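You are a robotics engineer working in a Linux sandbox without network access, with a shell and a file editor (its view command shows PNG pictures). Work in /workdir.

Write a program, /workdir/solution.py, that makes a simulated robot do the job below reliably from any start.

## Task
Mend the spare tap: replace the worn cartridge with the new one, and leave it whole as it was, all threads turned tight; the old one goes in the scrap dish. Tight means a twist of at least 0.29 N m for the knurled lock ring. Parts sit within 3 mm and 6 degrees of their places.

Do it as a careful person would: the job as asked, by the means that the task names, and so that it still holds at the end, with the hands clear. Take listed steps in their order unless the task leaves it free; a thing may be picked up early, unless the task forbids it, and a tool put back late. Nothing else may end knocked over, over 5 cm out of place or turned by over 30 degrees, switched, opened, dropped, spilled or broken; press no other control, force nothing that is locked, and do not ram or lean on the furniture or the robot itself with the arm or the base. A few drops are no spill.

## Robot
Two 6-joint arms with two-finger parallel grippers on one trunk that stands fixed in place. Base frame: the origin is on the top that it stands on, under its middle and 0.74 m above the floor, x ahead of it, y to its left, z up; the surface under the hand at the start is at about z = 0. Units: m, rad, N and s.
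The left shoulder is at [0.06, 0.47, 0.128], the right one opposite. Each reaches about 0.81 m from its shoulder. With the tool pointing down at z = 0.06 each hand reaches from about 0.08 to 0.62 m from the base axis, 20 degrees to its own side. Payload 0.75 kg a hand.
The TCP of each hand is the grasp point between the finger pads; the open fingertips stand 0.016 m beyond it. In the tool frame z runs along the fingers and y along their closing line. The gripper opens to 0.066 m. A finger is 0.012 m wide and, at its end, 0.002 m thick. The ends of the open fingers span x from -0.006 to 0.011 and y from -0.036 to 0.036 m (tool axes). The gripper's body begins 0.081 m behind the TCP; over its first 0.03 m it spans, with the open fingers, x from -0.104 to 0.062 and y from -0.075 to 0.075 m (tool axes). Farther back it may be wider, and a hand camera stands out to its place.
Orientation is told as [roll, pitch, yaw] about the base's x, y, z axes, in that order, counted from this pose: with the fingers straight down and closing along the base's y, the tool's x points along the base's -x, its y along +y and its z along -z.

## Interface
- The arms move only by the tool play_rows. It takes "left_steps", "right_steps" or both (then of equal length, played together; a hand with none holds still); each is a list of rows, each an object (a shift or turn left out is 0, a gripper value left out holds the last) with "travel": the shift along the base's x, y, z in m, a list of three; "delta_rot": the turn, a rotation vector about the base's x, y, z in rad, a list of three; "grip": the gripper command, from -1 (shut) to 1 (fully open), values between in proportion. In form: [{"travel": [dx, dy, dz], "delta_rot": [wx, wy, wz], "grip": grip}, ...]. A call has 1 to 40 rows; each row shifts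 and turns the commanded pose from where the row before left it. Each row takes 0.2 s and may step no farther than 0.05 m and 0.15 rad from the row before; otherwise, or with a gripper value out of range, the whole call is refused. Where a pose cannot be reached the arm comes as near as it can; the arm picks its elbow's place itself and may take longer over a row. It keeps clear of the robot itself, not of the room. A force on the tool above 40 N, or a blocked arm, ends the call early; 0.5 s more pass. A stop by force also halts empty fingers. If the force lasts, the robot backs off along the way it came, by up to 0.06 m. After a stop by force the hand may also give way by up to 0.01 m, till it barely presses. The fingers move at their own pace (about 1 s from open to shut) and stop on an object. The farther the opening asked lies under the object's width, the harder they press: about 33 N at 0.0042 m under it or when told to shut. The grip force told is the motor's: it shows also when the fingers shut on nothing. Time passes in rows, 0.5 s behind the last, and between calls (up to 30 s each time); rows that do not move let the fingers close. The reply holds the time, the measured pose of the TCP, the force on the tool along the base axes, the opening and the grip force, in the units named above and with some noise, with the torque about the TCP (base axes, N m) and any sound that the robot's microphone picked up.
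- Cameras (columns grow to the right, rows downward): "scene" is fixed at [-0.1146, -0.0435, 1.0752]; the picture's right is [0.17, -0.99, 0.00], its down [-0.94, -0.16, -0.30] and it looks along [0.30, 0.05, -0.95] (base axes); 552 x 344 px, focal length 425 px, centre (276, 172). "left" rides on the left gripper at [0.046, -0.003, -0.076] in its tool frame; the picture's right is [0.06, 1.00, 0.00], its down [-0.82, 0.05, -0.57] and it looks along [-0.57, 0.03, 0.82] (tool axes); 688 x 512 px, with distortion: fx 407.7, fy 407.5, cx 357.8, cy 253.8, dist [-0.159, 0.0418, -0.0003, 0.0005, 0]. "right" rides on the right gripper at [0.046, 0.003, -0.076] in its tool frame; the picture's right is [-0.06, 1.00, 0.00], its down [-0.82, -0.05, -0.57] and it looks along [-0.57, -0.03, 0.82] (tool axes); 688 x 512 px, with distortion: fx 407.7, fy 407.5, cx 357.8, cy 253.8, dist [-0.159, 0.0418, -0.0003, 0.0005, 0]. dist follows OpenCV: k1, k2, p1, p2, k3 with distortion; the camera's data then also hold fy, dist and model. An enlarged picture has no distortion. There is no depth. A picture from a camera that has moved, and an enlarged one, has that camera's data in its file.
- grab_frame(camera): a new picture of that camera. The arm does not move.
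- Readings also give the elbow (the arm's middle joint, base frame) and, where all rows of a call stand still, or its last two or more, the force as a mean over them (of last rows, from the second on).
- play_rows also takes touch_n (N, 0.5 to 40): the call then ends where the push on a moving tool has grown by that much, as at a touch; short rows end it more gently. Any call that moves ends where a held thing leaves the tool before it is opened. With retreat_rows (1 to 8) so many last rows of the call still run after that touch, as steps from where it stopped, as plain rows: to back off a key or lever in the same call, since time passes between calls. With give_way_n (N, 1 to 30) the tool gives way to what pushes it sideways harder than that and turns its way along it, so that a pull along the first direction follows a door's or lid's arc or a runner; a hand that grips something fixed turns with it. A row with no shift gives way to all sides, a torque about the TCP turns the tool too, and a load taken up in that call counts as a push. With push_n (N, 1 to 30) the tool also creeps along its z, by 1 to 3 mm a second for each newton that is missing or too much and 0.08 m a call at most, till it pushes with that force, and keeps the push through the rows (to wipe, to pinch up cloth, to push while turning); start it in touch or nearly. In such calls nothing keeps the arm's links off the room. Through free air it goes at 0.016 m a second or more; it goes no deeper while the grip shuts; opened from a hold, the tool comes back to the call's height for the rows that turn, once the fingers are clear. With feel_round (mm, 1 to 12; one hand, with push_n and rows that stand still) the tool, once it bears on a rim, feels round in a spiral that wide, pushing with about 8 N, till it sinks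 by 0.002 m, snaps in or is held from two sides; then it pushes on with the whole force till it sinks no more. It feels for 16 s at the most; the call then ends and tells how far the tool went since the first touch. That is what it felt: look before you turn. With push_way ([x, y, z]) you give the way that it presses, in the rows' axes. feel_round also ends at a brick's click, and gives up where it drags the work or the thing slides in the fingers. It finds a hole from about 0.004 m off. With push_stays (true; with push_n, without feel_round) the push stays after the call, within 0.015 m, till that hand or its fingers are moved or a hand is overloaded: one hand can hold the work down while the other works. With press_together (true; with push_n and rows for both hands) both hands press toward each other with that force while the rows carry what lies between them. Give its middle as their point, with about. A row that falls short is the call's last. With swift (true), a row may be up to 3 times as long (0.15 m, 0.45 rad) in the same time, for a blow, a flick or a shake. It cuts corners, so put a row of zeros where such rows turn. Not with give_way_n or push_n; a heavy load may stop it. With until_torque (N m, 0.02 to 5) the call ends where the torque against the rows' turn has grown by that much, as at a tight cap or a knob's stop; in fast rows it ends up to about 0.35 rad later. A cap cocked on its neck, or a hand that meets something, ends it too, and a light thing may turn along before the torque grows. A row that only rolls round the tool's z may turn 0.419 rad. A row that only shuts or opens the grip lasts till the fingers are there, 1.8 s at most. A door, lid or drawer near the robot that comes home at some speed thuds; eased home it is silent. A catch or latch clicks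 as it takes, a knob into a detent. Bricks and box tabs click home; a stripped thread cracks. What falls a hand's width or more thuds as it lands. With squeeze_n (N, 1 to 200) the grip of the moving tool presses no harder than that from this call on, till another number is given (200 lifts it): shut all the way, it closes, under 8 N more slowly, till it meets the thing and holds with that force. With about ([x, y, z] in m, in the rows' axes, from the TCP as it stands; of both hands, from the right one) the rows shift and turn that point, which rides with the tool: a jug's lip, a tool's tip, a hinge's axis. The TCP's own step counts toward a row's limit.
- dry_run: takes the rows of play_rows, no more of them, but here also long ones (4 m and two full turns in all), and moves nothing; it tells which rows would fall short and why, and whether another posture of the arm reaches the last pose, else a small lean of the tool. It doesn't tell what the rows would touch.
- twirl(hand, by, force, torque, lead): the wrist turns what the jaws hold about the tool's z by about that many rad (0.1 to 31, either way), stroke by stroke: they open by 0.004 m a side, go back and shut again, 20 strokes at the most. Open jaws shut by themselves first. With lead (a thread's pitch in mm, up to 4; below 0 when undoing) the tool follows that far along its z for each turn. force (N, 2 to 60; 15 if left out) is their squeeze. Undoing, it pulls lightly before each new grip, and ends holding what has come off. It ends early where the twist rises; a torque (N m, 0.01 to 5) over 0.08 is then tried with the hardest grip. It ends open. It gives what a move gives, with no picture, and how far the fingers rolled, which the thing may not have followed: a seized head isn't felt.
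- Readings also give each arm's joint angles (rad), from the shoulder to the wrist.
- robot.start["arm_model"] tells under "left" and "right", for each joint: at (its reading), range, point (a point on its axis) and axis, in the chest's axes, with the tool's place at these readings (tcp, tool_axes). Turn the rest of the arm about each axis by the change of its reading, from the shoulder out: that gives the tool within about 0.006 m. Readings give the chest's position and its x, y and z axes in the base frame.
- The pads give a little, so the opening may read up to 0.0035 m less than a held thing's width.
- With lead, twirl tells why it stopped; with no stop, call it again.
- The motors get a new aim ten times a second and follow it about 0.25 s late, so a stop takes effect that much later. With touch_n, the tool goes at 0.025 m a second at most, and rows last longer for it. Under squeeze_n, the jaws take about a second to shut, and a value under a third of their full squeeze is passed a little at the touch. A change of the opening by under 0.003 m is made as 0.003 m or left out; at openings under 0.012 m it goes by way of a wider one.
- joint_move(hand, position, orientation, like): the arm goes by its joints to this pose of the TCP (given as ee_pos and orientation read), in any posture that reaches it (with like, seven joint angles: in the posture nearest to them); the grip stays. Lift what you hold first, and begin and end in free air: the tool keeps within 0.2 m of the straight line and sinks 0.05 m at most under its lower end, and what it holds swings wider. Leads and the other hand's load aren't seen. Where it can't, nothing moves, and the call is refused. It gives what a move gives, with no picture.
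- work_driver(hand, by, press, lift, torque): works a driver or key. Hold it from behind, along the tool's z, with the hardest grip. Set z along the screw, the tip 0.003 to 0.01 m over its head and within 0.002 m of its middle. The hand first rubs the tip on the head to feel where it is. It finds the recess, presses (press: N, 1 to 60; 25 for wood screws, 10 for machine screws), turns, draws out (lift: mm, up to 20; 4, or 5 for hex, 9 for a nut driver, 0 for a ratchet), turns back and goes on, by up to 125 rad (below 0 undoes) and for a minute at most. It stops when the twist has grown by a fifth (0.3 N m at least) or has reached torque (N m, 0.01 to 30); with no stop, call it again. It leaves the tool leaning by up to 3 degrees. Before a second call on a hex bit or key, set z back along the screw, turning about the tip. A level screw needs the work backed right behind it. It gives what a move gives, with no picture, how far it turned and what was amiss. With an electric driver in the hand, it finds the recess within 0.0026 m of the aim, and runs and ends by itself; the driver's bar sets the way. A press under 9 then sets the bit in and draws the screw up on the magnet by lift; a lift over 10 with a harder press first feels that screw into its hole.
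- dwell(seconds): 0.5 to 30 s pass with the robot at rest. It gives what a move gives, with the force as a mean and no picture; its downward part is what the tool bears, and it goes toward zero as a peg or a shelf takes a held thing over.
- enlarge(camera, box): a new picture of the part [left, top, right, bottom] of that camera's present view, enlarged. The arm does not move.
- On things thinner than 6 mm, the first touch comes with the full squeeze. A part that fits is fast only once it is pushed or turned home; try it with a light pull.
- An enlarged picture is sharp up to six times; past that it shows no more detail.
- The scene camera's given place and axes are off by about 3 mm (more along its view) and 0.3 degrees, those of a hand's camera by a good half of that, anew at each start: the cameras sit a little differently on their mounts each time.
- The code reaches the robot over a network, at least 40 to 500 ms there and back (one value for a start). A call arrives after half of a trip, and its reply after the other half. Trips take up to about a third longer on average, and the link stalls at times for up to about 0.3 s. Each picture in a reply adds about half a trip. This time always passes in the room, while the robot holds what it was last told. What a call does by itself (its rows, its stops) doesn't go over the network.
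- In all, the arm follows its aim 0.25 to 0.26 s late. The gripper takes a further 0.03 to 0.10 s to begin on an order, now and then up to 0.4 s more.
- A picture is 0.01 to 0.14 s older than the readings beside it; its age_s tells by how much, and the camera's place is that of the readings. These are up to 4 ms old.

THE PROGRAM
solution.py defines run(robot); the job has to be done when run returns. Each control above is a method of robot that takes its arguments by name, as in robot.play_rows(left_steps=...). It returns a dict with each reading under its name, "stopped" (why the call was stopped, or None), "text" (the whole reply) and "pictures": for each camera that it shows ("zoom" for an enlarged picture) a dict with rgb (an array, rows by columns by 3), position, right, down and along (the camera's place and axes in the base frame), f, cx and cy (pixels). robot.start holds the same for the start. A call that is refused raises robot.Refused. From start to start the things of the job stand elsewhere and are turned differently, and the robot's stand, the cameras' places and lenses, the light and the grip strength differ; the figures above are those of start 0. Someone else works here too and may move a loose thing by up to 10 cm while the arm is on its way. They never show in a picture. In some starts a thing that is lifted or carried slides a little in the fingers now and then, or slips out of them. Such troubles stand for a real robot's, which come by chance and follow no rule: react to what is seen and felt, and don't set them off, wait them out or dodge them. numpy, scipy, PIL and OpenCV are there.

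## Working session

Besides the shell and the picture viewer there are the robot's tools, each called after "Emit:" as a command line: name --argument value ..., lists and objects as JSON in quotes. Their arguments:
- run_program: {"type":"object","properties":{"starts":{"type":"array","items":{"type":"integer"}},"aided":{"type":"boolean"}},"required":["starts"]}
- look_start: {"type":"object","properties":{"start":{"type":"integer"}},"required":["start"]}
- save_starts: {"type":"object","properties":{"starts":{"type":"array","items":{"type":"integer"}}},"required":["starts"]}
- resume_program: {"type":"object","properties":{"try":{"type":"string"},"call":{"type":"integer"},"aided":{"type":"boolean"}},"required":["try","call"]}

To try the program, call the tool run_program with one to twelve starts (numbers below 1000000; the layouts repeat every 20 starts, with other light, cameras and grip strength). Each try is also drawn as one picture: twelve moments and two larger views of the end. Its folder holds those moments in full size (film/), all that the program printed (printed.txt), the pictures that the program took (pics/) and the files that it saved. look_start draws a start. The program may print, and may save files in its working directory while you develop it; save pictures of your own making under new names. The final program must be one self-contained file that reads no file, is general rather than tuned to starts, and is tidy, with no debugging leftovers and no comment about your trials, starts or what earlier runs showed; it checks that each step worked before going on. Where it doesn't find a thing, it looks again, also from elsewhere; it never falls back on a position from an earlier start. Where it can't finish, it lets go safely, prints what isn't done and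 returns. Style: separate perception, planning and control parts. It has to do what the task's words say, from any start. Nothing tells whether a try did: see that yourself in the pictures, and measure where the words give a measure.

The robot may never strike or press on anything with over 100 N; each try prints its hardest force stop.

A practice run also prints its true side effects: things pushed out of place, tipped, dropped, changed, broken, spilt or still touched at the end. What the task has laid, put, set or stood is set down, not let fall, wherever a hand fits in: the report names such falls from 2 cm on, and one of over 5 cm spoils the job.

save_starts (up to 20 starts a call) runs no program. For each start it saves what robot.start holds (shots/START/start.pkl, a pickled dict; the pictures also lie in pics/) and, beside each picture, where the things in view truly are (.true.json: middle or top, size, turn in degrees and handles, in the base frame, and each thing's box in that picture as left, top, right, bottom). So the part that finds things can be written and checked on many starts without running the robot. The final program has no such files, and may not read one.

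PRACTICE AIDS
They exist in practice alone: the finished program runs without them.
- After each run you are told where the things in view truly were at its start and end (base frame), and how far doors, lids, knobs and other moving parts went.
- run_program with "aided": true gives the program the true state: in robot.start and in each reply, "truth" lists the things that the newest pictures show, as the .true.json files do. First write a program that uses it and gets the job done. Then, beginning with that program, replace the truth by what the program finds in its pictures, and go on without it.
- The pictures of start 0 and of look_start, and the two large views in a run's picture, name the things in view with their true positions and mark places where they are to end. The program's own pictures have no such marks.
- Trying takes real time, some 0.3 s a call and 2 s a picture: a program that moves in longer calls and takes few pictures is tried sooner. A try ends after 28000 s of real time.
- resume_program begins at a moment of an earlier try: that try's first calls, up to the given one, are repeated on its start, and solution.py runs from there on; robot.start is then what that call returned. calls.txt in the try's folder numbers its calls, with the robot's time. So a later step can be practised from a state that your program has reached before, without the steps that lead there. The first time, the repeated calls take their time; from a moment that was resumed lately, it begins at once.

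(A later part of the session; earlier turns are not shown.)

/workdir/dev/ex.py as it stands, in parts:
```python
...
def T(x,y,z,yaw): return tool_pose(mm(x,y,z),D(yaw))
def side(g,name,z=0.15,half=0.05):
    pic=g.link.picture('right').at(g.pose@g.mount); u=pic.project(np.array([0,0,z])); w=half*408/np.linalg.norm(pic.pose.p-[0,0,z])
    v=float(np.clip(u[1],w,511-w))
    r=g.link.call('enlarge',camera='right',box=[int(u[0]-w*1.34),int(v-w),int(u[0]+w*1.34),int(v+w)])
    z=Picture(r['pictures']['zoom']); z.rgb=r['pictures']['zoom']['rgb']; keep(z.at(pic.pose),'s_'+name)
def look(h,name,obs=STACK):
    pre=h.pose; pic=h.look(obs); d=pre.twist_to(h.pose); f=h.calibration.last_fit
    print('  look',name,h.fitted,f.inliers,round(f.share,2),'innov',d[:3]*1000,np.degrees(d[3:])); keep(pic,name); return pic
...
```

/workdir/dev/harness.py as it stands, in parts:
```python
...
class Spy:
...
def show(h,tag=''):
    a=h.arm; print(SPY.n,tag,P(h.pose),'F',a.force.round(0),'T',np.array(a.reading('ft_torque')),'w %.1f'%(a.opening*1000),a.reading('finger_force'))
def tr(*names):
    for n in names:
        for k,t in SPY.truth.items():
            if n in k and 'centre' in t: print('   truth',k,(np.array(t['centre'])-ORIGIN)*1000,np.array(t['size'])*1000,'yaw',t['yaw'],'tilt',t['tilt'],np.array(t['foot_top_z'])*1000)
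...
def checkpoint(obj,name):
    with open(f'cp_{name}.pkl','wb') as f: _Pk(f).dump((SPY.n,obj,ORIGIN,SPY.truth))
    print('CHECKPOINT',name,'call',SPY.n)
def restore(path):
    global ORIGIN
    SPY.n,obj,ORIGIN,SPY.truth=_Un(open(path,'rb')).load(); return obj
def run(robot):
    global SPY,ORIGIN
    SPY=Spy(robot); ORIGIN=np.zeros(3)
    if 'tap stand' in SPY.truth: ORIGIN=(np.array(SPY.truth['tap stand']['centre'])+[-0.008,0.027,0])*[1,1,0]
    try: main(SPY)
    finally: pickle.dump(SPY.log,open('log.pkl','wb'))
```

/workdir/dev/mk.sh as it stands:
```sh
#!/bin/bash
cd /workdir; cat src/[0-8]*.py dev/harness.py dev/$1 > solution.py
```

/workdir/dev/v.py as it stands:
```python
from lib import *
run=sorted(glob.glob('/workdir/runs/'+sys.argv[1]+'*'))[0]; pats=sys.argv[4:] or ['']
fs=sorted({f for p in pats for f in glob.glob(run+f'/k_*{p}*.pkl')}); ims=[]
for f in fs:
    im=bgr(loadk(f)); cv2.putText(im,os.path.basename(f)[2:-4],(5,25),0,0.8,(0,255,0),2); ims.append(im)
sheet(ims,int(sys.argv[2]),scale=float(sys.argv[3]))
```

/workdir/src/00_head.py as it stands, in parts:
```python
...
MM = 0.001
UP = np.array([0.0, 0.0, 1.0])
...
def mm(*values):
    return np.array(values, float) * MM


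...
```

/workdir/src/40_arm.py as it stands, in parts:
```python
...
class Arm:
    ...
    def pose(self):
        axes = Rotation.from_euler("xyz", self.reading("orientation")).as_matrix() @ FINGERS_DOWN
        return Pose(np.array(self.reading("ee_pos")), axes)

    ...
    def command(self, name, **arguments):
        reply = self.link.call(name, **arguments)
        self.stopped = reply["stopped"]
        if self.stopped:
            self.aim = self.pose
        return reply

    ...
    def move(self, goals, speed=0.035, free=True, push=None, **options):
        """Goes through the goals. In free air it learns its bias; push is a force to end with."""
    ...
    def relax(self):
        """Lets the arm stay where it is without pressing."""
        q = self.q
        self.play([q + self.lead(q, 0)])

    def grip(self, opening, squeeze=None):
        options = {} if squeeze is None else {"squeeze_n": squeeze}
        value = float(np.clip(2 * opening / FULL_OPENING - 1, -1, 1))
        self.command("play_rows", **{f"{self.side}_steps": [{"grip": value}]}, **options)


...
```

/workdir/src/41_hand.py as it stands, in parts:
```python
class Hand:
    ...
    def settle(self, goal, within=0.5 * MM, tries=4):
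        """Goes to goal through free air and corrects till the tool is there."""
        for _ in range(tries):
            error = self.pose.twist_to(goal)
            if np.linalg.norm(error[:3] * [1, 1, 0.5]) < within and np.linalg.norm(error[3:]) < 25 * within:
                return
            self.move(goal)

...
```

Emit:
resume_program --try "007_start12" --call 35 --aided true

```text
start 12: the program crashed; ended at 128 s after 41 calls; force stops 0; side effects: mx dome is still touched; picture: runs/008_start12/film.png
truly, at the start (base frame, m): new cartridge middle [0.268, -0.155, 0.047], turned -60.0 degrees; cover dome middle [0.223, 0.03, 0.129], turned -90.0 degrees; tap handle middle [0.19, 0.03, 0.168], turned -90.0 degrees; scrap dish inside top [0.168, -0.245, 0.013], turned -90.0 degrees; tap stand middle [0.231, 0.003, 0.065], turned -90.0 degrees; tap leaflet middle [0.427, 0.045, 0.133], turned -90.0 degrees; tap parts board middle [0.208, 0.03, 0.01], turned -90.0 degrees; scrap dish middle [0.168, -0.245, 0.022], turned -90.0 degrees; yellow t-shirt middle [0.369, -0.507, 0.037], its own corners (two of the hem, then the upper outer ends) [[0.373, -0.586, 0.006], [0.365, -0.514, 0.006], [0.467, -0.458, 0.006], [0.292, -0.562, 0.006]], the middle of its top edge [0.392, -0.423, 0.01], 21% lying open; washing basket middle [0.378, -0.51, 0.04], turned 0.0 degrees; filter leaflet middle [0.667, 0.03, 0.133], turned -90.0 degrees
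truly, at the end (base frame, m): new cartridge middle [0.268, -0.155, 0.047], turned -60.0 degrees; heat limit ring middle [0.223, 0.03, 0.138], turned -90.0 degrees; knurled lock ring middle [0.223, 0.03, 0.123], turned -90.0 degrees; cover dome middle [0.223, 0.031, 0.195], turned -90.0 degrees; tap handle middle [0.18, 0.189, 0.025], turned -90.0 degrees; worn cartridge middle [0.223, 0.03, 0.128], turned -90.0 degrees; scrap dish inside top [0.168, -0.245, 0.013], turned -90.0 degrees; tap stand middle [0.231, 0.003, 0.065], turned -90.0 degrees; tap parts board middle [0.208, 0.03, 0.01], turned -90.0 degrees; scrap dish middle [0.168, -0.245, 0.022], turned -90.0 degrees; tap leaflet middle [0.427, 0.045, 0.133], turned -90.0 degrees; yellow t-shirt middle [0.369, -0.507, 0.037], its own corners (two of the hem, then the upper outer ends) [[0.373, -0.586, 0.006], [0.365, -0.514, 0.006], [0.467, -0.458, 0.006], [0.292, -0.562, 0.006]], the middle of its top edge [0.392, -0.423, 0.01], 21% lying open
 hover True 77 0.75 innov [ 0.09 -0.42 -0.02] [ 0.1   0.03 -0.01]
63 down [ -0.38  -0.04 145.5 ] yaw -90.0 tilt [0.08 0.02] F [-2.  4. -3.] T [-0.28 -0.21  0.  ] w 65.9 0.1
CHECKPOINT c call 63
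64 shut [ -0.25   0.09 145.4 ] yaw -90.0 tilt [0.05 0.06] F [-1.  4. -0.] T [-0.23 -0.17 -0.02] w 56.2 32.5
  look shut False 77 0.75 innov [ 0.26 -0.13 -0.11] [ 0.05 -0.   -0.07]
   truth cover dome [  0.   0. 129.] [57. 57. 40.] yaw -90.0 tilt 0 [109. 149.]
  ~ 68 ['heard: pop']
68 pull 0 [ -0.35   0.44 148.61] yaw -90.0 tilt [-0.08  0.13] F [-4. 10. -6.] T [-0.35 -0.03 -0.03] w 56.2 33.1
69 pull 5 [  0.26  -0.36 152.13] yaw -90.1 tilt [0.06 0.01] F [-1.  1. -4.] T [ 0.19 -0.02 -0.01] w 56.2 32.4
  look pulled True 39 0.57 innov [ 0.21 -0.65  0.57] [-0.02 -0.02 -0.01]
   truth cover dome [  1.  -1. 136.] [57. 57. 40.] yaw -90.0 tilt 0 [116. 156.]
73 up [  0.01   0.54 210.64] yaw -90.1 tilt [-0.13  0.38] F [-1. -2. -2.] T [-0.1   0.07 -0.01] w 56.2 32.9
  look up True 69 0.69 innov [ 0.37 -0.28  0.54] [ 0.02 -0.   -0.1 ]
   truth new cartridge [  45. -185.   47.] [41. 35. 75.] yaw -60.0 tilt 0 [ 9. 84.]
   truth cover dome [  0.   1. 194.] [57. 57. 40.] yaw -90.0 tilt 0 [175. 214.]
   truth tap handle [-43. 159.  25.] [ 44. 111.  31.] yaw -90.0 tilt 0 [ 9. 40.]
   truth tap stand [  8. -27.  65.] [274. 125. 112.] yaw -90.0 tilt 0 [  9. 121.]
   truth tap leaflet [204.  15. 133.] [420. 193. 265.] yaw -90.0 tilt 0 [  0. 265.]
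   truth tap parts board [-15.   0.  10.] [670. 200.  20.] yaw -90.0 tilt 0 [ 0. 20.]
   truth scrap dish [ -55. -275.   22.] [95. 95. 25.] yaw -90.0 tilt 0 [ 9. 34.]
Traceback (most recent call last):
  File "solution.py", line 794, in run
    try: main(SPY)
         ~~~~^^^^^
  File "solution.py", line 832, in main
    h.move(T(0,0,212,-90),speed=0.01); show(h,'up'); side(g,'up',0.15); look(h,'up'); tr('')
                                                                                      ~~^^^^
  File "solution.py", line 775, in tr
    if n in k and 'centre' in t: print('   truth',k,(np.array(t['centre'])-ORIGIN)*1000,np.array(t['size'])*1000,'yaw',t['yaw'],'tilt',t['tilt'],np.array(t['foot_top_z'])*1000)
                                                                                                 ~^^^^^^^^
KeyError: 'size'
```

```bash
cd /workdir/dev; ls ../runs | tail -1; python3 v.py 008 3 0.75 s_ parked hover up
```

```text
008_start12
```

View /workdir/pics/z1.png

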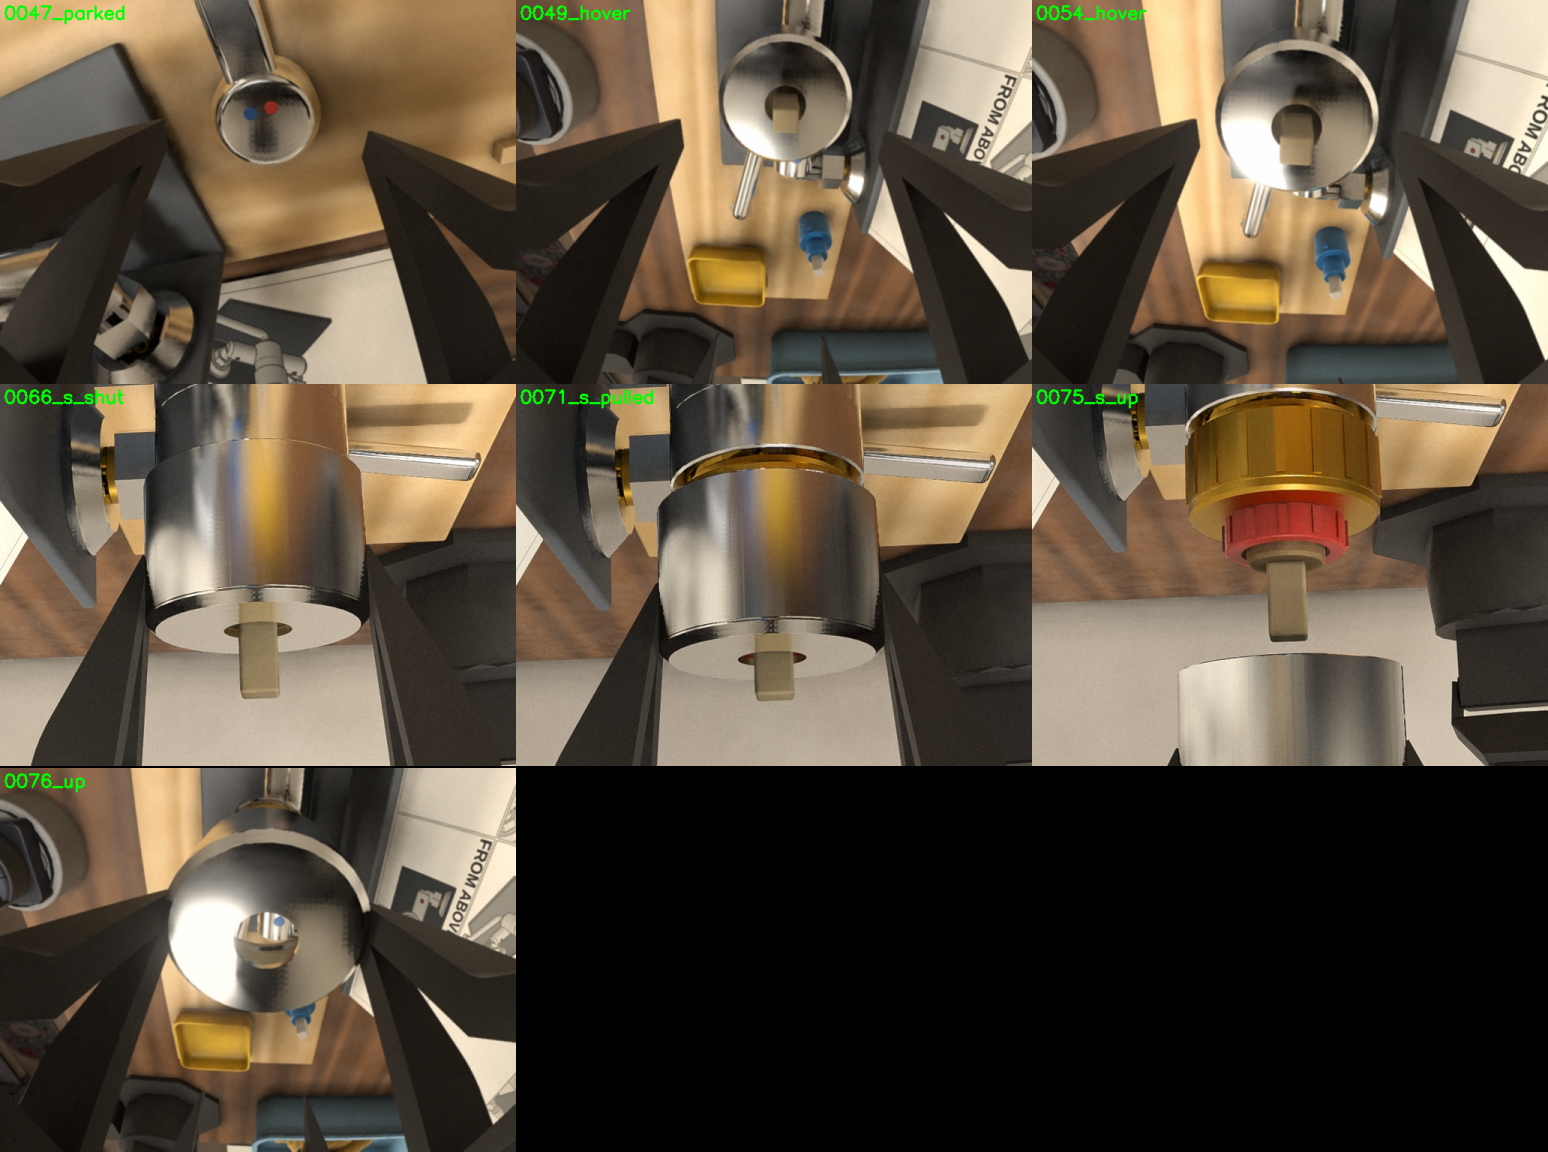

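```bash
cd /workdir/dev; python3 - <<'E'
s=open('harness.py').read()
s=s.replace("if n in k and 'centre' in t:","if n in k and 'size' in t and 'centre' in t:")
s=s.replace("    SPY=Spy(robot); ORIGIN","    import sys; sys.stdout=open('notes.txt','w',buffering=1)\n    SPY=Spy(robot); ORIGIN")
open('harness.py','w').write(s)
E
cat >> ex.py <<'E'
STACK=[(mm(0,0,110),mm(0,0,140),30*MM),(mm(45,-185,20),mm(45,-185,70),24*MM)]
def park(h,x,y,z,yaw,w,name):
    p=h.pose.p*1000
    h.move(T(x,y,p[2],yaw),T(x,y,z+25,yaw)); look(h,'park')
    h.settle(T(x,y,z+12,yaw)); h.move(T(x,y,z-1.5,yaw),speed=0.004,free=False); show(h,'down')
    h.arm.relax(); h.arm.grip(w); h.move(T(x,y,z+40,yaw),speed=0.015); look(h,'parked'); tr(name)
def pull(h,z,yaw):
    for f in (0,5,10,15):
        z0=h.pose.p[2]
        h.move(T(0,0,z0*1000+2,yaw),free=False,push=UP*f); show(h,f'pull {f}')
        if h.pose.p[2]>z*MM+0.005: return True
E
cat ex.py - > e7.py <<'E'
def main(robot):
    h,g=restore('/workdir/runs/008_start12/cp_c.pkl')
    h.arm.grip(0); pull(h,145,-90); h.move(T(0,0,212,-90),speed=0.01)
    park(h,-55,230,45,-90,0.066,'dome')
    h.move(T(-55,230,200,-90),T(0,0,200,-90)); look(h,'hover'); h.arm.grip(0.045); h.settle(T(0,0,172,-90)); look(h,'hover'); tr('ring')
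    z=SPY.truth['heat limit ring']['foot_top_z'][0]*1000+17.5
    h.settle(T(0,0,170,-90)); h.move(T(0,0,z,-90),speed=0.008); h.settle(T(0,0,z,-90)); show(h,'down')
    h.arm.grip(0); show(h,'shut'); side(g,'shut',0.135); look(h,'shut')
    assert pull(h,z,-90)
    h.move(T(0,0,195,-90),speed=0.008); show(h,'up'); side(g,'up',0.15); look(h,'up'); tr('ring')
    h.move(T(45,215,195,-90),T(45,215,55,-90)); look(h,'peg'); h.settle(T(45,215,44,-90)); h.move(T(45,215,28,-90),speed=0.003,free=False); show(h,'peg'); look(h,'peg'); tr('heat')
    h.arm.relax(); h.arm.grip(0.045); h.move(T(45,215,60,-90),speed=0.015); look(h,'parked'); tr('heat')
    h.arm.grip(0.066); h.move(T(45,215,190,-90),T(0,0,190,-90)); look(h,'hover'); h.settle(T(0,0,160,-90)); look(h,'hover')
    h.move(T(0,0,133,-90),speed=0.008); h.settle(T(0,0,133,-90)); show(h,'down')
    checkpoint((h,g),'e')
    r=h.arm.command('twirl',hand='left',by=-6.3,force=30,lead=-1.5); print(r['text']); show(h,'twirl'); side(g,'tw',0.135); look(h,'tw'); tr('lock')
E
./mk.sh e7.py
```

```text
(no output)
```

Emit:
resume_program --try "008_start12" --call 63 --aided true

```text
start 12: the program ran to its end; ended at 309 s after 69 calls; force stops 0; side effects: none; picture: runs/009_start12/film.png
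truly, at the start (base frame, m): new cartridge middle [0.268, -0.155, 0.047], turned -60.0 degrees; cover dome middle [0.223, 0.03, 0.129], turned -90.0 degrees; tap handle middle [0.19, 0.03, 0.168], turned -90.0 degrees; scrap dish inside top [0.168, -0.245, 0.013], turned -90.0 degrees; tap stand middle [0.231, 0.003, 0.065], turned -90.0 degrees; tap leaflet middle [0.427, 0.045, 0.133], turned -90.0 degrees; tap parts board middle [0.208, 0.03, 0.01], turned -90.0 degrees; scrap dish middle [0.168, -0.245, 0.022], turned -90.0 degrees; yellow t-shirt middle [0.369, -0.507, 0.037], its own corners (two of the hem, then the upper outer ends) [[0.373, -0.586, 0.006], [0.365, -0.514, 0.006], [0.467, -0.458, 0.006], [0.292, -0.562, 0.006]], the middle of its top edge [0.392, -0.423, 0.01], 21% lying open; washing basket middle [0.378, -0.51, 0.04], turned 0.0 degrees; filter leaflet middle [0.667, 0.03, 0.133], turned -90.0 degrees
truly, at the end (base frame, m): new cartridge middle [0.268, -0.155, 0.047], turned -60.0 degrees; thrust ring middle [0.223, 0.03, 0.128], turned -90.0 degrees; heat limit ring middle [0.267, 0.243, 0.023], turned -90.0 degrees; knurled lock ring middle [0.223, 0.03, 0.124], turned 80.0 degrees; cover dome middle [0.167, 0.257, 0.029], turned -90.0 degrees; tap handle middle [0.18, 0.189, 0.025], turned -90.0 degrees; worn cartridge middle [0.223, 0.03, 0.128], turned -90.0 degrees; scrap dish inside top [0.168, -0.245, 0.013], turned -90.0 degrees; tap stand middle [0.231, 0.003, 0.065], turned -90.0 degrees; tap parts board middle [0.208, 0.03, 0.01], turned -90.0 degrees; tap leaflet middle [0.427, 0.045, 0.133], turned -90.0 degrees; scrap dish middle [0.168, -0.245, 0.022], turned -90.0 degrees; filter leaflet middle [0.667, 0.03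, 0.133], turned -90.0 degrees; yellow t-shirt middle [0.369, -0.507, 0.037], its own corners (two of the hem, then the upper outer ends) [[0.373, -0.586, 0.006], [0.365, -0.514, 0.006], [0.467, -0.458, 0.006], [0.292, -0.562, 0.006]], the middle of its top edge [0.392, -0.423, 0.01], 21% lying open
```

```bash
cd /workdir/dev; grep -v -e '^right' -e chest -e '^left_' ../runs/009*/notes.txt; python3 v.py 009 4 0.55 s_ parked peg up shut
```

```text
  ~ 65 ['heard: pop']
65 pull 0 [ -0.7    0.86 148.91] yaw -90.0 tilt [-0.16  0.26] F [-1.  4. -5.] T [-0.06  0.03  0.02] w 56.2 33.0
66 pull 5 [  0.31  -0.94 153.41] yaw -90.1 tilt [ 0.2  -0.18] F [-0. -3. -3.] T [0.34 0.02 0.02] w 56.2 33.1
  look park True 86 0.98 innov [ 0.31  0.21 -0.13] [-0.06  0.11 -0.26]
74 down [-55.43 229.04  45.59] yaw -90.0 tilt [ 0.08 -0.22] F [-1. -1.  5.] T [ 0.22  0.15 -0.01] w 56.2 32.9
  look parked True 109 0.98 innov [ 0.22 -0.42  0.1 ] [ 0.08 -0.02 -0.05]
   truth cover dome [-56. 227.  29.] [57. 57. 40.] yaw -90.0 tilt 0 [ 9. 49.]
  look hover True 89 0.79 innov [ 0.3  -0.2  -0.07] [ 0.07 -0.01  0.09]
  look hover True 49 0.68 innov [ 0.12 -0.58 -0.03] [ 0.11  0.02 -0.07]
   truth heat limit ring [  0.   0. 138.] [31. 31.  9.] yaw -90.0 tilt 0 [134. 143.]
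   truth knurled lock ring [  0.   0. 123.] [49. 49. 21.] yaw -90.0 tilt 0 [113. 134.]
94 down [  0.47  -0.09 151.33] yaw -90.0 tilt [ 0.   -0.09] F [ 3. -9.  3.] T [0.31 0.19 0.  ] w 45.0 0.1
95 shut [ -0.14   0.81 151.76] yaw -90.0 tilt [-0.1   0.17] F [ 1. -1.  1.] T [0.12 0.1  0.01] w 29.9 33.3
  look shut True 33 0.63 innov [ 0.34 -0.56 -0.03] [ 0.03  0.01 -0.02]
99 pull 0 [ -0.41   0.9  155.89] yaw -90.0 tilt [-0.17  0.29] F [-3.  9. -7.] T [-0.3  -0.05 -0.01] w 29.9 32.8
100 pull 5 [  0.22  -0.02 160.13] yaw -90.0 tilt [-0.02  0.11] F [-1.  5. -8.] T [-0.33 -0.02 -0.04] w 29.9 33.0
101 up [ -0.93   1.54 196.61] yaw -90.1 tilt [-0.04  0.21] F [-3.  9. -6.] T [-0.26 -0.22 -0.02] w 29.9 33.2
  look up True 44 0.73 innov [ 0.65 -0.89  0.42] [ 0.02  0.   -0.01]
   truth heat limit ring [ -1.   1. 184.] [31. 31.  9.] yaw -90.0 tilt 0 [180. 189.]
   truth knurled lock ring [  0.   0. 123.] [49. 49. 21.] yaw -90.0 tilt 0 [113. 134.]
  look peg True 29 0.91 innov [-0.3   0.27 -0.84] [ 0.2   0.06 -0.14]
111 peg [ 44.9  214.61  34.64] yaw -89.9 tilt [ 0.16 -0.41] F [-1. -0. 13.] T [0.49 0.27 0.04] w 29.9 32.6
  look peg False 29 0.91 innov [ 0.2  -0.33 -0.02] [ 0.08  0.02 -0.09]
   truth heat limit ring [ 45. 213.  23.] [31. 31.  9.] yaw -90.0 tilt 0 [18. 27.]
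  look parked True 39 0.87 innov [-0.1  -0.47 -0.03] [ 0.07  0.11 -0.05]
   truth heat limit ring [ 44. 213.  23.] [31. 31.  9.] yaw -90.0 tilt 0 [18. 27.]
  look hover True 83 0.78 innov [ 0.07 -0.48  0.73] [ 0.03 -0.02 -0.04]
  look hover True 60 0.71 innov [ 0.37 -0.17 -0.51] [ 0.13 -0.02 -0.02]
128 down [ -0.38   0.03 133.55] yaw -90.3 tilt [0.01 0.04] F [ 0.  0. -2.] T [ 0.01  0.11 -0.01] w 65.9 0.2
CHECKPOINT e call 128
t: 306.6
fingers rolled: -3.019
strokes: 5
129 twirl [  3.16  -3.32 118.84] yaw 108.6 tilt [-0.85 -0.33] F [ 2. -5.  1.] T [0.21 0.   0.  ] w 65.5 0.0
  look tw False 60 0.71 innov [0. 0. 0.] [-0.  0.  0.]
   truth knurled lock ring [  0.   0. 124.] [49. 49. 21.] yaw 80.0 tilt 0 [114. 135.]
```

View /workdir/pics/z1.png

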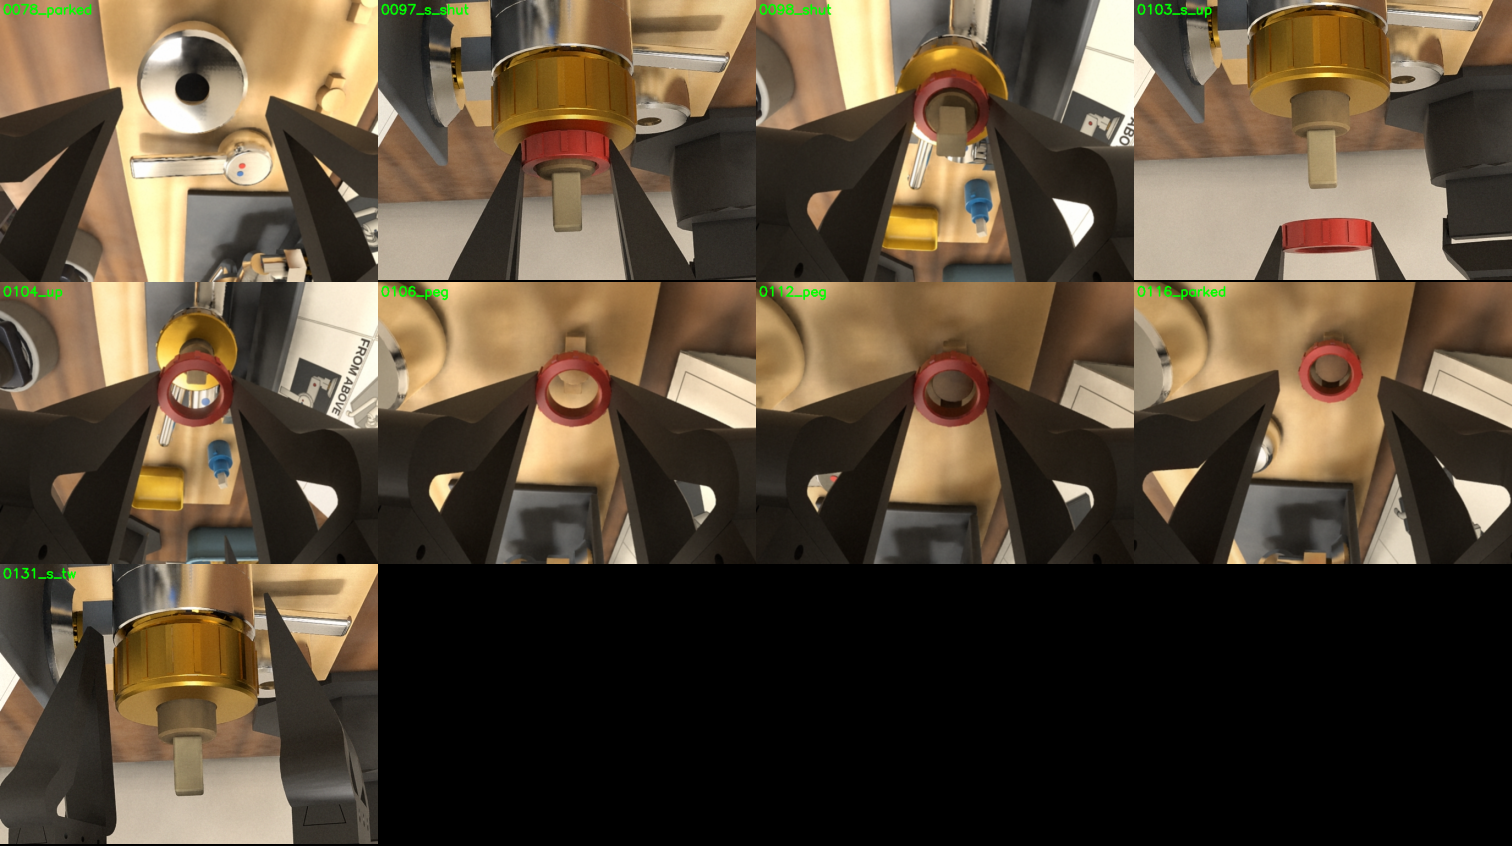

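```bash
cd /workdir; ls; ls src dev runs; wc -l src/* dev/*.py; cat src/00_head.py src/10_model.py src/20_camera.py
```

```text
dev
pics
runs
shots
solution.py
src
start0
dev:
an1.py
an2.py
an3.py
ba.pkl
ba.py
base0.py
e1.py
e2.py
e3.py
e4.py
e5.py
e6.py
e7.py
ex.py
fing.py
harness.py
kin.py
lib.py
mk.sh
t1.py
tri.py
v.py
vis0.py

runs:
002_start0
003_start0
004_start0
004_start1
004_start12
004_start18
005_start0
005_start12
006_start12
007_start12
008_start12
009_start12

src:
00_head.py
10_model.py
20_camera.py
21_bench.py
30_calib.py
40_arm.py
41_hand.py
   87 src/00_head.py
   27 src/10_model.py
  143 src/20_camera.py
  189 src/21_bench.py
   61 src/30_calib.py
  184 src/40_arm.py
   57 src/41_hand.py
   17 dev/an1.py
   27 dev/an2.py
   21 dev/an3.py
   80 dev/ba.py
   34 dev/base0.py
   26 dev/e1.py
   30 dev/e2.py
   40 dev/e3.py
   15 dev/e4.py
   32 dev/e5.py
   38 dev/e6.py
   47 dev/e7.py
   31 dev/ex.py
   58 dev/fing.py
   48 dev/harness.py
   25 dev/kin.py
   18 dev/lib.py
   12 dev/t1.py
   28 dev/tri.py
    6 dev/v.py
   48 dev/vis0.py
 1429 total
"""Replace the cartridge of the spare tap.

The tap is taken apart from the top down, the cartridges are swapped and the
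parts go back on in the order of the leaflet.

All places are given in the bench frame: its origin lies on the table under the
tap's axis, x points to the tap's back plate, y along the board to the pegs, z up.
"""
import copy
from dataclasses import dataclass

import cv2
import numpy as np
from scipy.spatial.transform import Rotation

MM = 0.001
UP = np.array([0.0, 0.0, 1.0])
FINGERS_DOWN = np.diag([-1.0, 1.0, -1.0])


class Failure(Exception):
    """A step that cannot be finished."""


def mm(*values):
    return np.array(values, float) * MM


def unit(vectors):
    return vectors / (np.linalg.norm(vectors, axis=-1, keepdims=True) + 1e-12)


def turn(rotvec):
    return cv2.Rodrigues(np.array(rotvec, float))[0]


def rotvec_of(matrix):
    return Rotation.from_matrix(matrix).as_rotvec()


def wrap(angle, period=2 * np.pi):
    return (angle + period / 2) % period - period / 2


@dataclass
class Pose:
    """A place p and the axes R (as columns) of a frame."""
    p: np.ndarray
    R: np.ndarray

    def __matmul__(self, other):
        return Pose(self.p + self.R @ other.p, self.R @ other.R)

    def inverse(self):
        return Pose(-self.R.T @ self.p, self.R.T)

    def apply(self, points):
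        return np.asarray(points) @ self.R.T + self.p

    def moved(self, twist):
        """Shifted by twist[:3] and turned about its own place by twist[3:]."""
        return Pose(self.p + twist[:3], turn(twist[3:]) @ self.R)

    def shifted(self, shift):
        return Pose(self.p + shift, self.R)

    def twist_to(self, other):
        return np.r_[other.p - self.p, rotvec_of(other.R @ self.R.T)]

    @property
    def yaw(self):
        return np.arctan2(-self.R[0, 1], self.R[1, 1])

    @property
    def tilt(self):
        return np.arccos(min(1.0, abs(self.R[2, 2])))


def upright(place, yaw=0.0):
    return Pose(np.array(place, float), turn(yaw * UP))


def tool_pose(place, yaw):
    """The tool at a place with its fingers straight down."""
    return Pose(np.array(place, float), turn(yaw * UP) @ FINGERS_DOWN)


# =============================================================================
# Shapes of the bench, the parts and the fingers
# =============================================================================

BOARD_TOP = 9 * MM
BOARD_X, BOARD_Y = mm(-115, 85), 335 * MM
PLATE_X, PLATE_Y, PLATE_TOP = mm(-55, 70.4), 111.1 * MM, 14 * MM
WALL_FRONT, WALL_TOP = 66.2 * MM, 108.1 * MM
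BODY_DOTS = {"red": mm(12.5, 60.7, 85.5), "blue": mm(12.5, -60.7, 85.5)}
PEGS = (mm(45, 215, 0), mm(45, 285, 0))

# The tap's body, pipes and spout as capsules: (start, end, radius).
TAP_BODY = [(mm(0, 0, 50), mm(0, 0, 110), 31 * MM), (mm(13, -75, 66), mm(13, 75, 66), 23 * MM),
            (mm(13, 75, 66), mm(50, 75, 66), 22 * MM), (mm(13, -75, 66), mm(50, -75, 66), 22 * MM),
            (mm(0, 0, 38), mm(-35, -155, 38), 14 * MM)]

# A finger at full opening, in the tool frame: three edges at its tip with their free sides.
FULL_OPENING = 66 * MM
FINGER_REACH = 16 * MM
FINGER_EDGES = ((mm(8.15, 34.5, 16.1), mm(10.55, 39.8, 4.1), (1, 0, 1)),
                (mm(6.7, 33, 16.1), mm(-1.9, 33, 16.1), (0, -1, 0)),
                (mm(-1.9, 33, 16.1), mm(-8.7, 34.8, -4.9), (-0.3, -1, 0)))
# Corners of two convex pieces that cover a finger and its carriage in the hand's picture.
FINGER_HULLS = (mm((8, 33, 17), (8, 36, 17), (-3, 33, 17), (-22, 34, -40), (20, 66, -44), (0, 66, -44)),
                mm((20, 37, -44), (20, 66, -44), (-22, 34, -40), (10, 66, -62), (-22, 34, -62)))


# =============================================================================
# Perception
# =============================================================================

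class Picture:
    """An image with its lens, and the camera's pose as the robot reads it."""

    def __init__(self, data):
        self.rgb = cv2.GaussianBlur(np.asarray(data["rgb"], np.float32), (0, 0), 0.8)
        self.size = np.array(self.rgb.shape[1::-1])
        u, _, vt = np.linalg.svd(np.array([data["right"], data["down"], data["along"]], float).T)
        self.pose = Pose(np.array(data["position"], float), u @ vt)
        self.focal = np.array([data["f"], data.get("fy", data["f"])], float)
        self.centre = np.array([data["cx"], data["cy"]], float) - 0.5
        self.dist = np.array(data.get("dist", np.zeros(5)), float)
        self.mask = np.ones(self.rgb.shape[:2], bool)

    def at(self, pose):
        """The same picture with its camera put at another pose."""
        other = copy.copy(self)
        other.pose = pose
        return other

    def project(self, points):
        local = (np.asarray(points) - self.pose.p) @ self.pose.R
        xy = local[..., :2] / np.maximum(local[..., 2:], 1e-3)
        x, y = xy[..., 0], xy[..., 1]
        r2 = np.minimum(x * x + y * y, 2.0)
        k1, k2, p1, p2, k3 = self.dist
        gain = 1 + r2 * (k1 + r2 * (k2 + r2 * k3))
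        u = x * gain + 2 * p1 * x * y + p2 * (r2 + 2 * x * x)
        v = y * gain + p1 * (r2 + 2 * y * y) + 2 * p2 * x * y
        return np.stack([u, v], -1) * self.focal + self.centre

    def shows(self, pixels, margin=5):
        """Which pixels lie in the picture and are not behind the fingers."""
        inside = ((pixels > margin) & (pixels < self.size - margin - 1)).all(-1)
        index = np.where(inside[..., None], pixels, 0).astype(int)
        return inside & self.mask[index[..., 1], index[..., 0]]

    def normals(self, points, tangents, outward):
        """Pixels of edge points, and the edges' normals in the picture."""
        pixels = self.project(points)
        along = unit(self.project(points + 1e-4 * tangents) - pixels)
        normal = np.stack([-along[..., 1], along[..., 0]], -1)
        side = ((self.project(points + 1e-4 * outward) - pixels) * normal).sum(-1, keepdims=True)
        return pixels, normal * np.sign(side)


def sample(image, pixels):
    """Bilinear values of an image at pixels of any array shape."""
    flat = np.asarray(pixels, np.float32).reshape(-1, 2)
    count, width = len(flat), 1024
    grid = np.zeros((count // width + 1, width, 2), np.float32)
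    grid.reshape(-1, 2)[:count] = flat
    values = cv2.remap(image, grid, None, cv2.INTER_LINEAR, borderMode=cv2.BORDER_REPLICATE)
    return values.reshape((-1,) + image.shape[2:])[:count].reshape(pixels.shape[:-1] + image.shape[2:])


def find_edges(image, pixels, normals, reach):
    """Offset and strength of the best edge within reach along each normal.

    In a one-channel image the edge must rise along the normal; in a colour
    image any change of colour counts.
    """
    steps = np.arange(-reach - 1.5, reach + 1.51, 0.5)
    along = np.stack([-normals[:, 1], normals[:, 0]], 1)
    grid = (pixels[:, None, None] + steps[None, :, None, None] * normals[:, None, None]
            + np.arange(-2.0, 2.1)[None, None, :, None] * along[:, None, None])
    profile = sample(image, grid).mean(2)
    rise = profile[:, 4:] - profile[:, :-4]
    if rise.ndim == 3:
        rise = np.linalg.norm(rise, axis=2)
    steps = steps[3:-3]
    before, middle, after = rise[:, :-2], rise[:, 1:-1], rise[:, 2:]
    peaks = np.where((middle >= before) & (middle >= after), middle, 0)
    best = (np.sqrt(np.maximum(peaks, 0)) * np.exp(-0.5 * (steps / reach) ** 2)).argmax(1)
    pick = np.arange(len(pixels)), best
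    bend = np.minimum(before[pick] - 2 * middle[pick] + after[pick], -1e-6)
    return steps[best] + 0.5 * np.clip(0.5 * (before[pick] - after[pick]) / bend, -1, 1), peaks[pick]


@dataclass
class Edges:
    """Points on edges, with the edges' directions and the side that is brighter."""
    points: np.ndarray
    tangents: np.ndarray
    outward: np.ndarray

    @staticmethod
    def line(start, end, outward, count):
        points = np.linspace(start, end, count + 2)[1:-1]
        return Edges(points, np.tile(unit(end - start), (count, 1)), np.tile(np.array(outward, float), (count, 1)))

    @staticmethod
    def circle(radius, height, count, sign=1):
        angles = (np.arange(count) + 0.5) * 2 * np.pi / count
        radial = np.stack([np.cos(angles), np.sin(angles), 0 * angles], 1)
        return Edges(radius * radial + height * UP, np.cross(UP, radial), sign * radial)

    @staticmethod
    def join(groups):
        return Edges(*(np.vstack([getattr(g, name) for g in groups]) for name in ("points", "tangents", "outward")))

    def __getitem__(self, keep):
        return Edges(self.points[keep], self.tangents[keep], self.outward[keep])

    def __len__(self):
        return len(self.points)

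    def placed(self, pose):
        return Edges(pose.apply(self.points), self.tangents @ pose.R.T, self.outward @ pose.R.T)

    def match(self, picture, image, reach, least):
        """The edge points that were found, with their pixels and normals."""
        pixels, normals = picture.normals(self.points, self.tangents, self.outward)
        offset, strength = find_edges(image, pixels, normals, reach)
        found = (strength > least) & picture.shows(pixels)
        return found, (pixels + offset[:, None] * normals)[found], normals[found]


def robust_fit(residual, x, information, scale, rounds=3):
    """Gauss-Newton with Cauchy weights and a prior at zero; gives x and the data's information."""
    for _ in range(rounds):
        r = residual(x)
        jacobian = np.array([(residual(x + 1e-6 * e) - r) / 1e-6 for e in np.eye(len(x))]).T
        weighted = jacobian.T / (1 + (r / scale) ** 2)
        normal = weighted @ jacobian
        x = x - np.linalg.solve(normal + information, weighted @ r + information @ x)
    return x, normal


def hidden(points, eye, capsules):
    """Which points lie behind one of the capsules (start, end, radius) as seen from eye."""
    blocked = np.zeros(len(points), bool)
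    sight = points[:, None] + (eye - points)[:, None] * np.linspace(0.01, 0.98, 60)[:, None]
    for start, end, radius in capsules:
        axis = end - start
        share = np.clip((sight - start) @ axis / (axis @ axis + 1e-12), 0, 1)
        blocked |= np.linalg.norm(sight - start - share[..., None] * axis, axis=2).min(1) < radius
    return blocked
```

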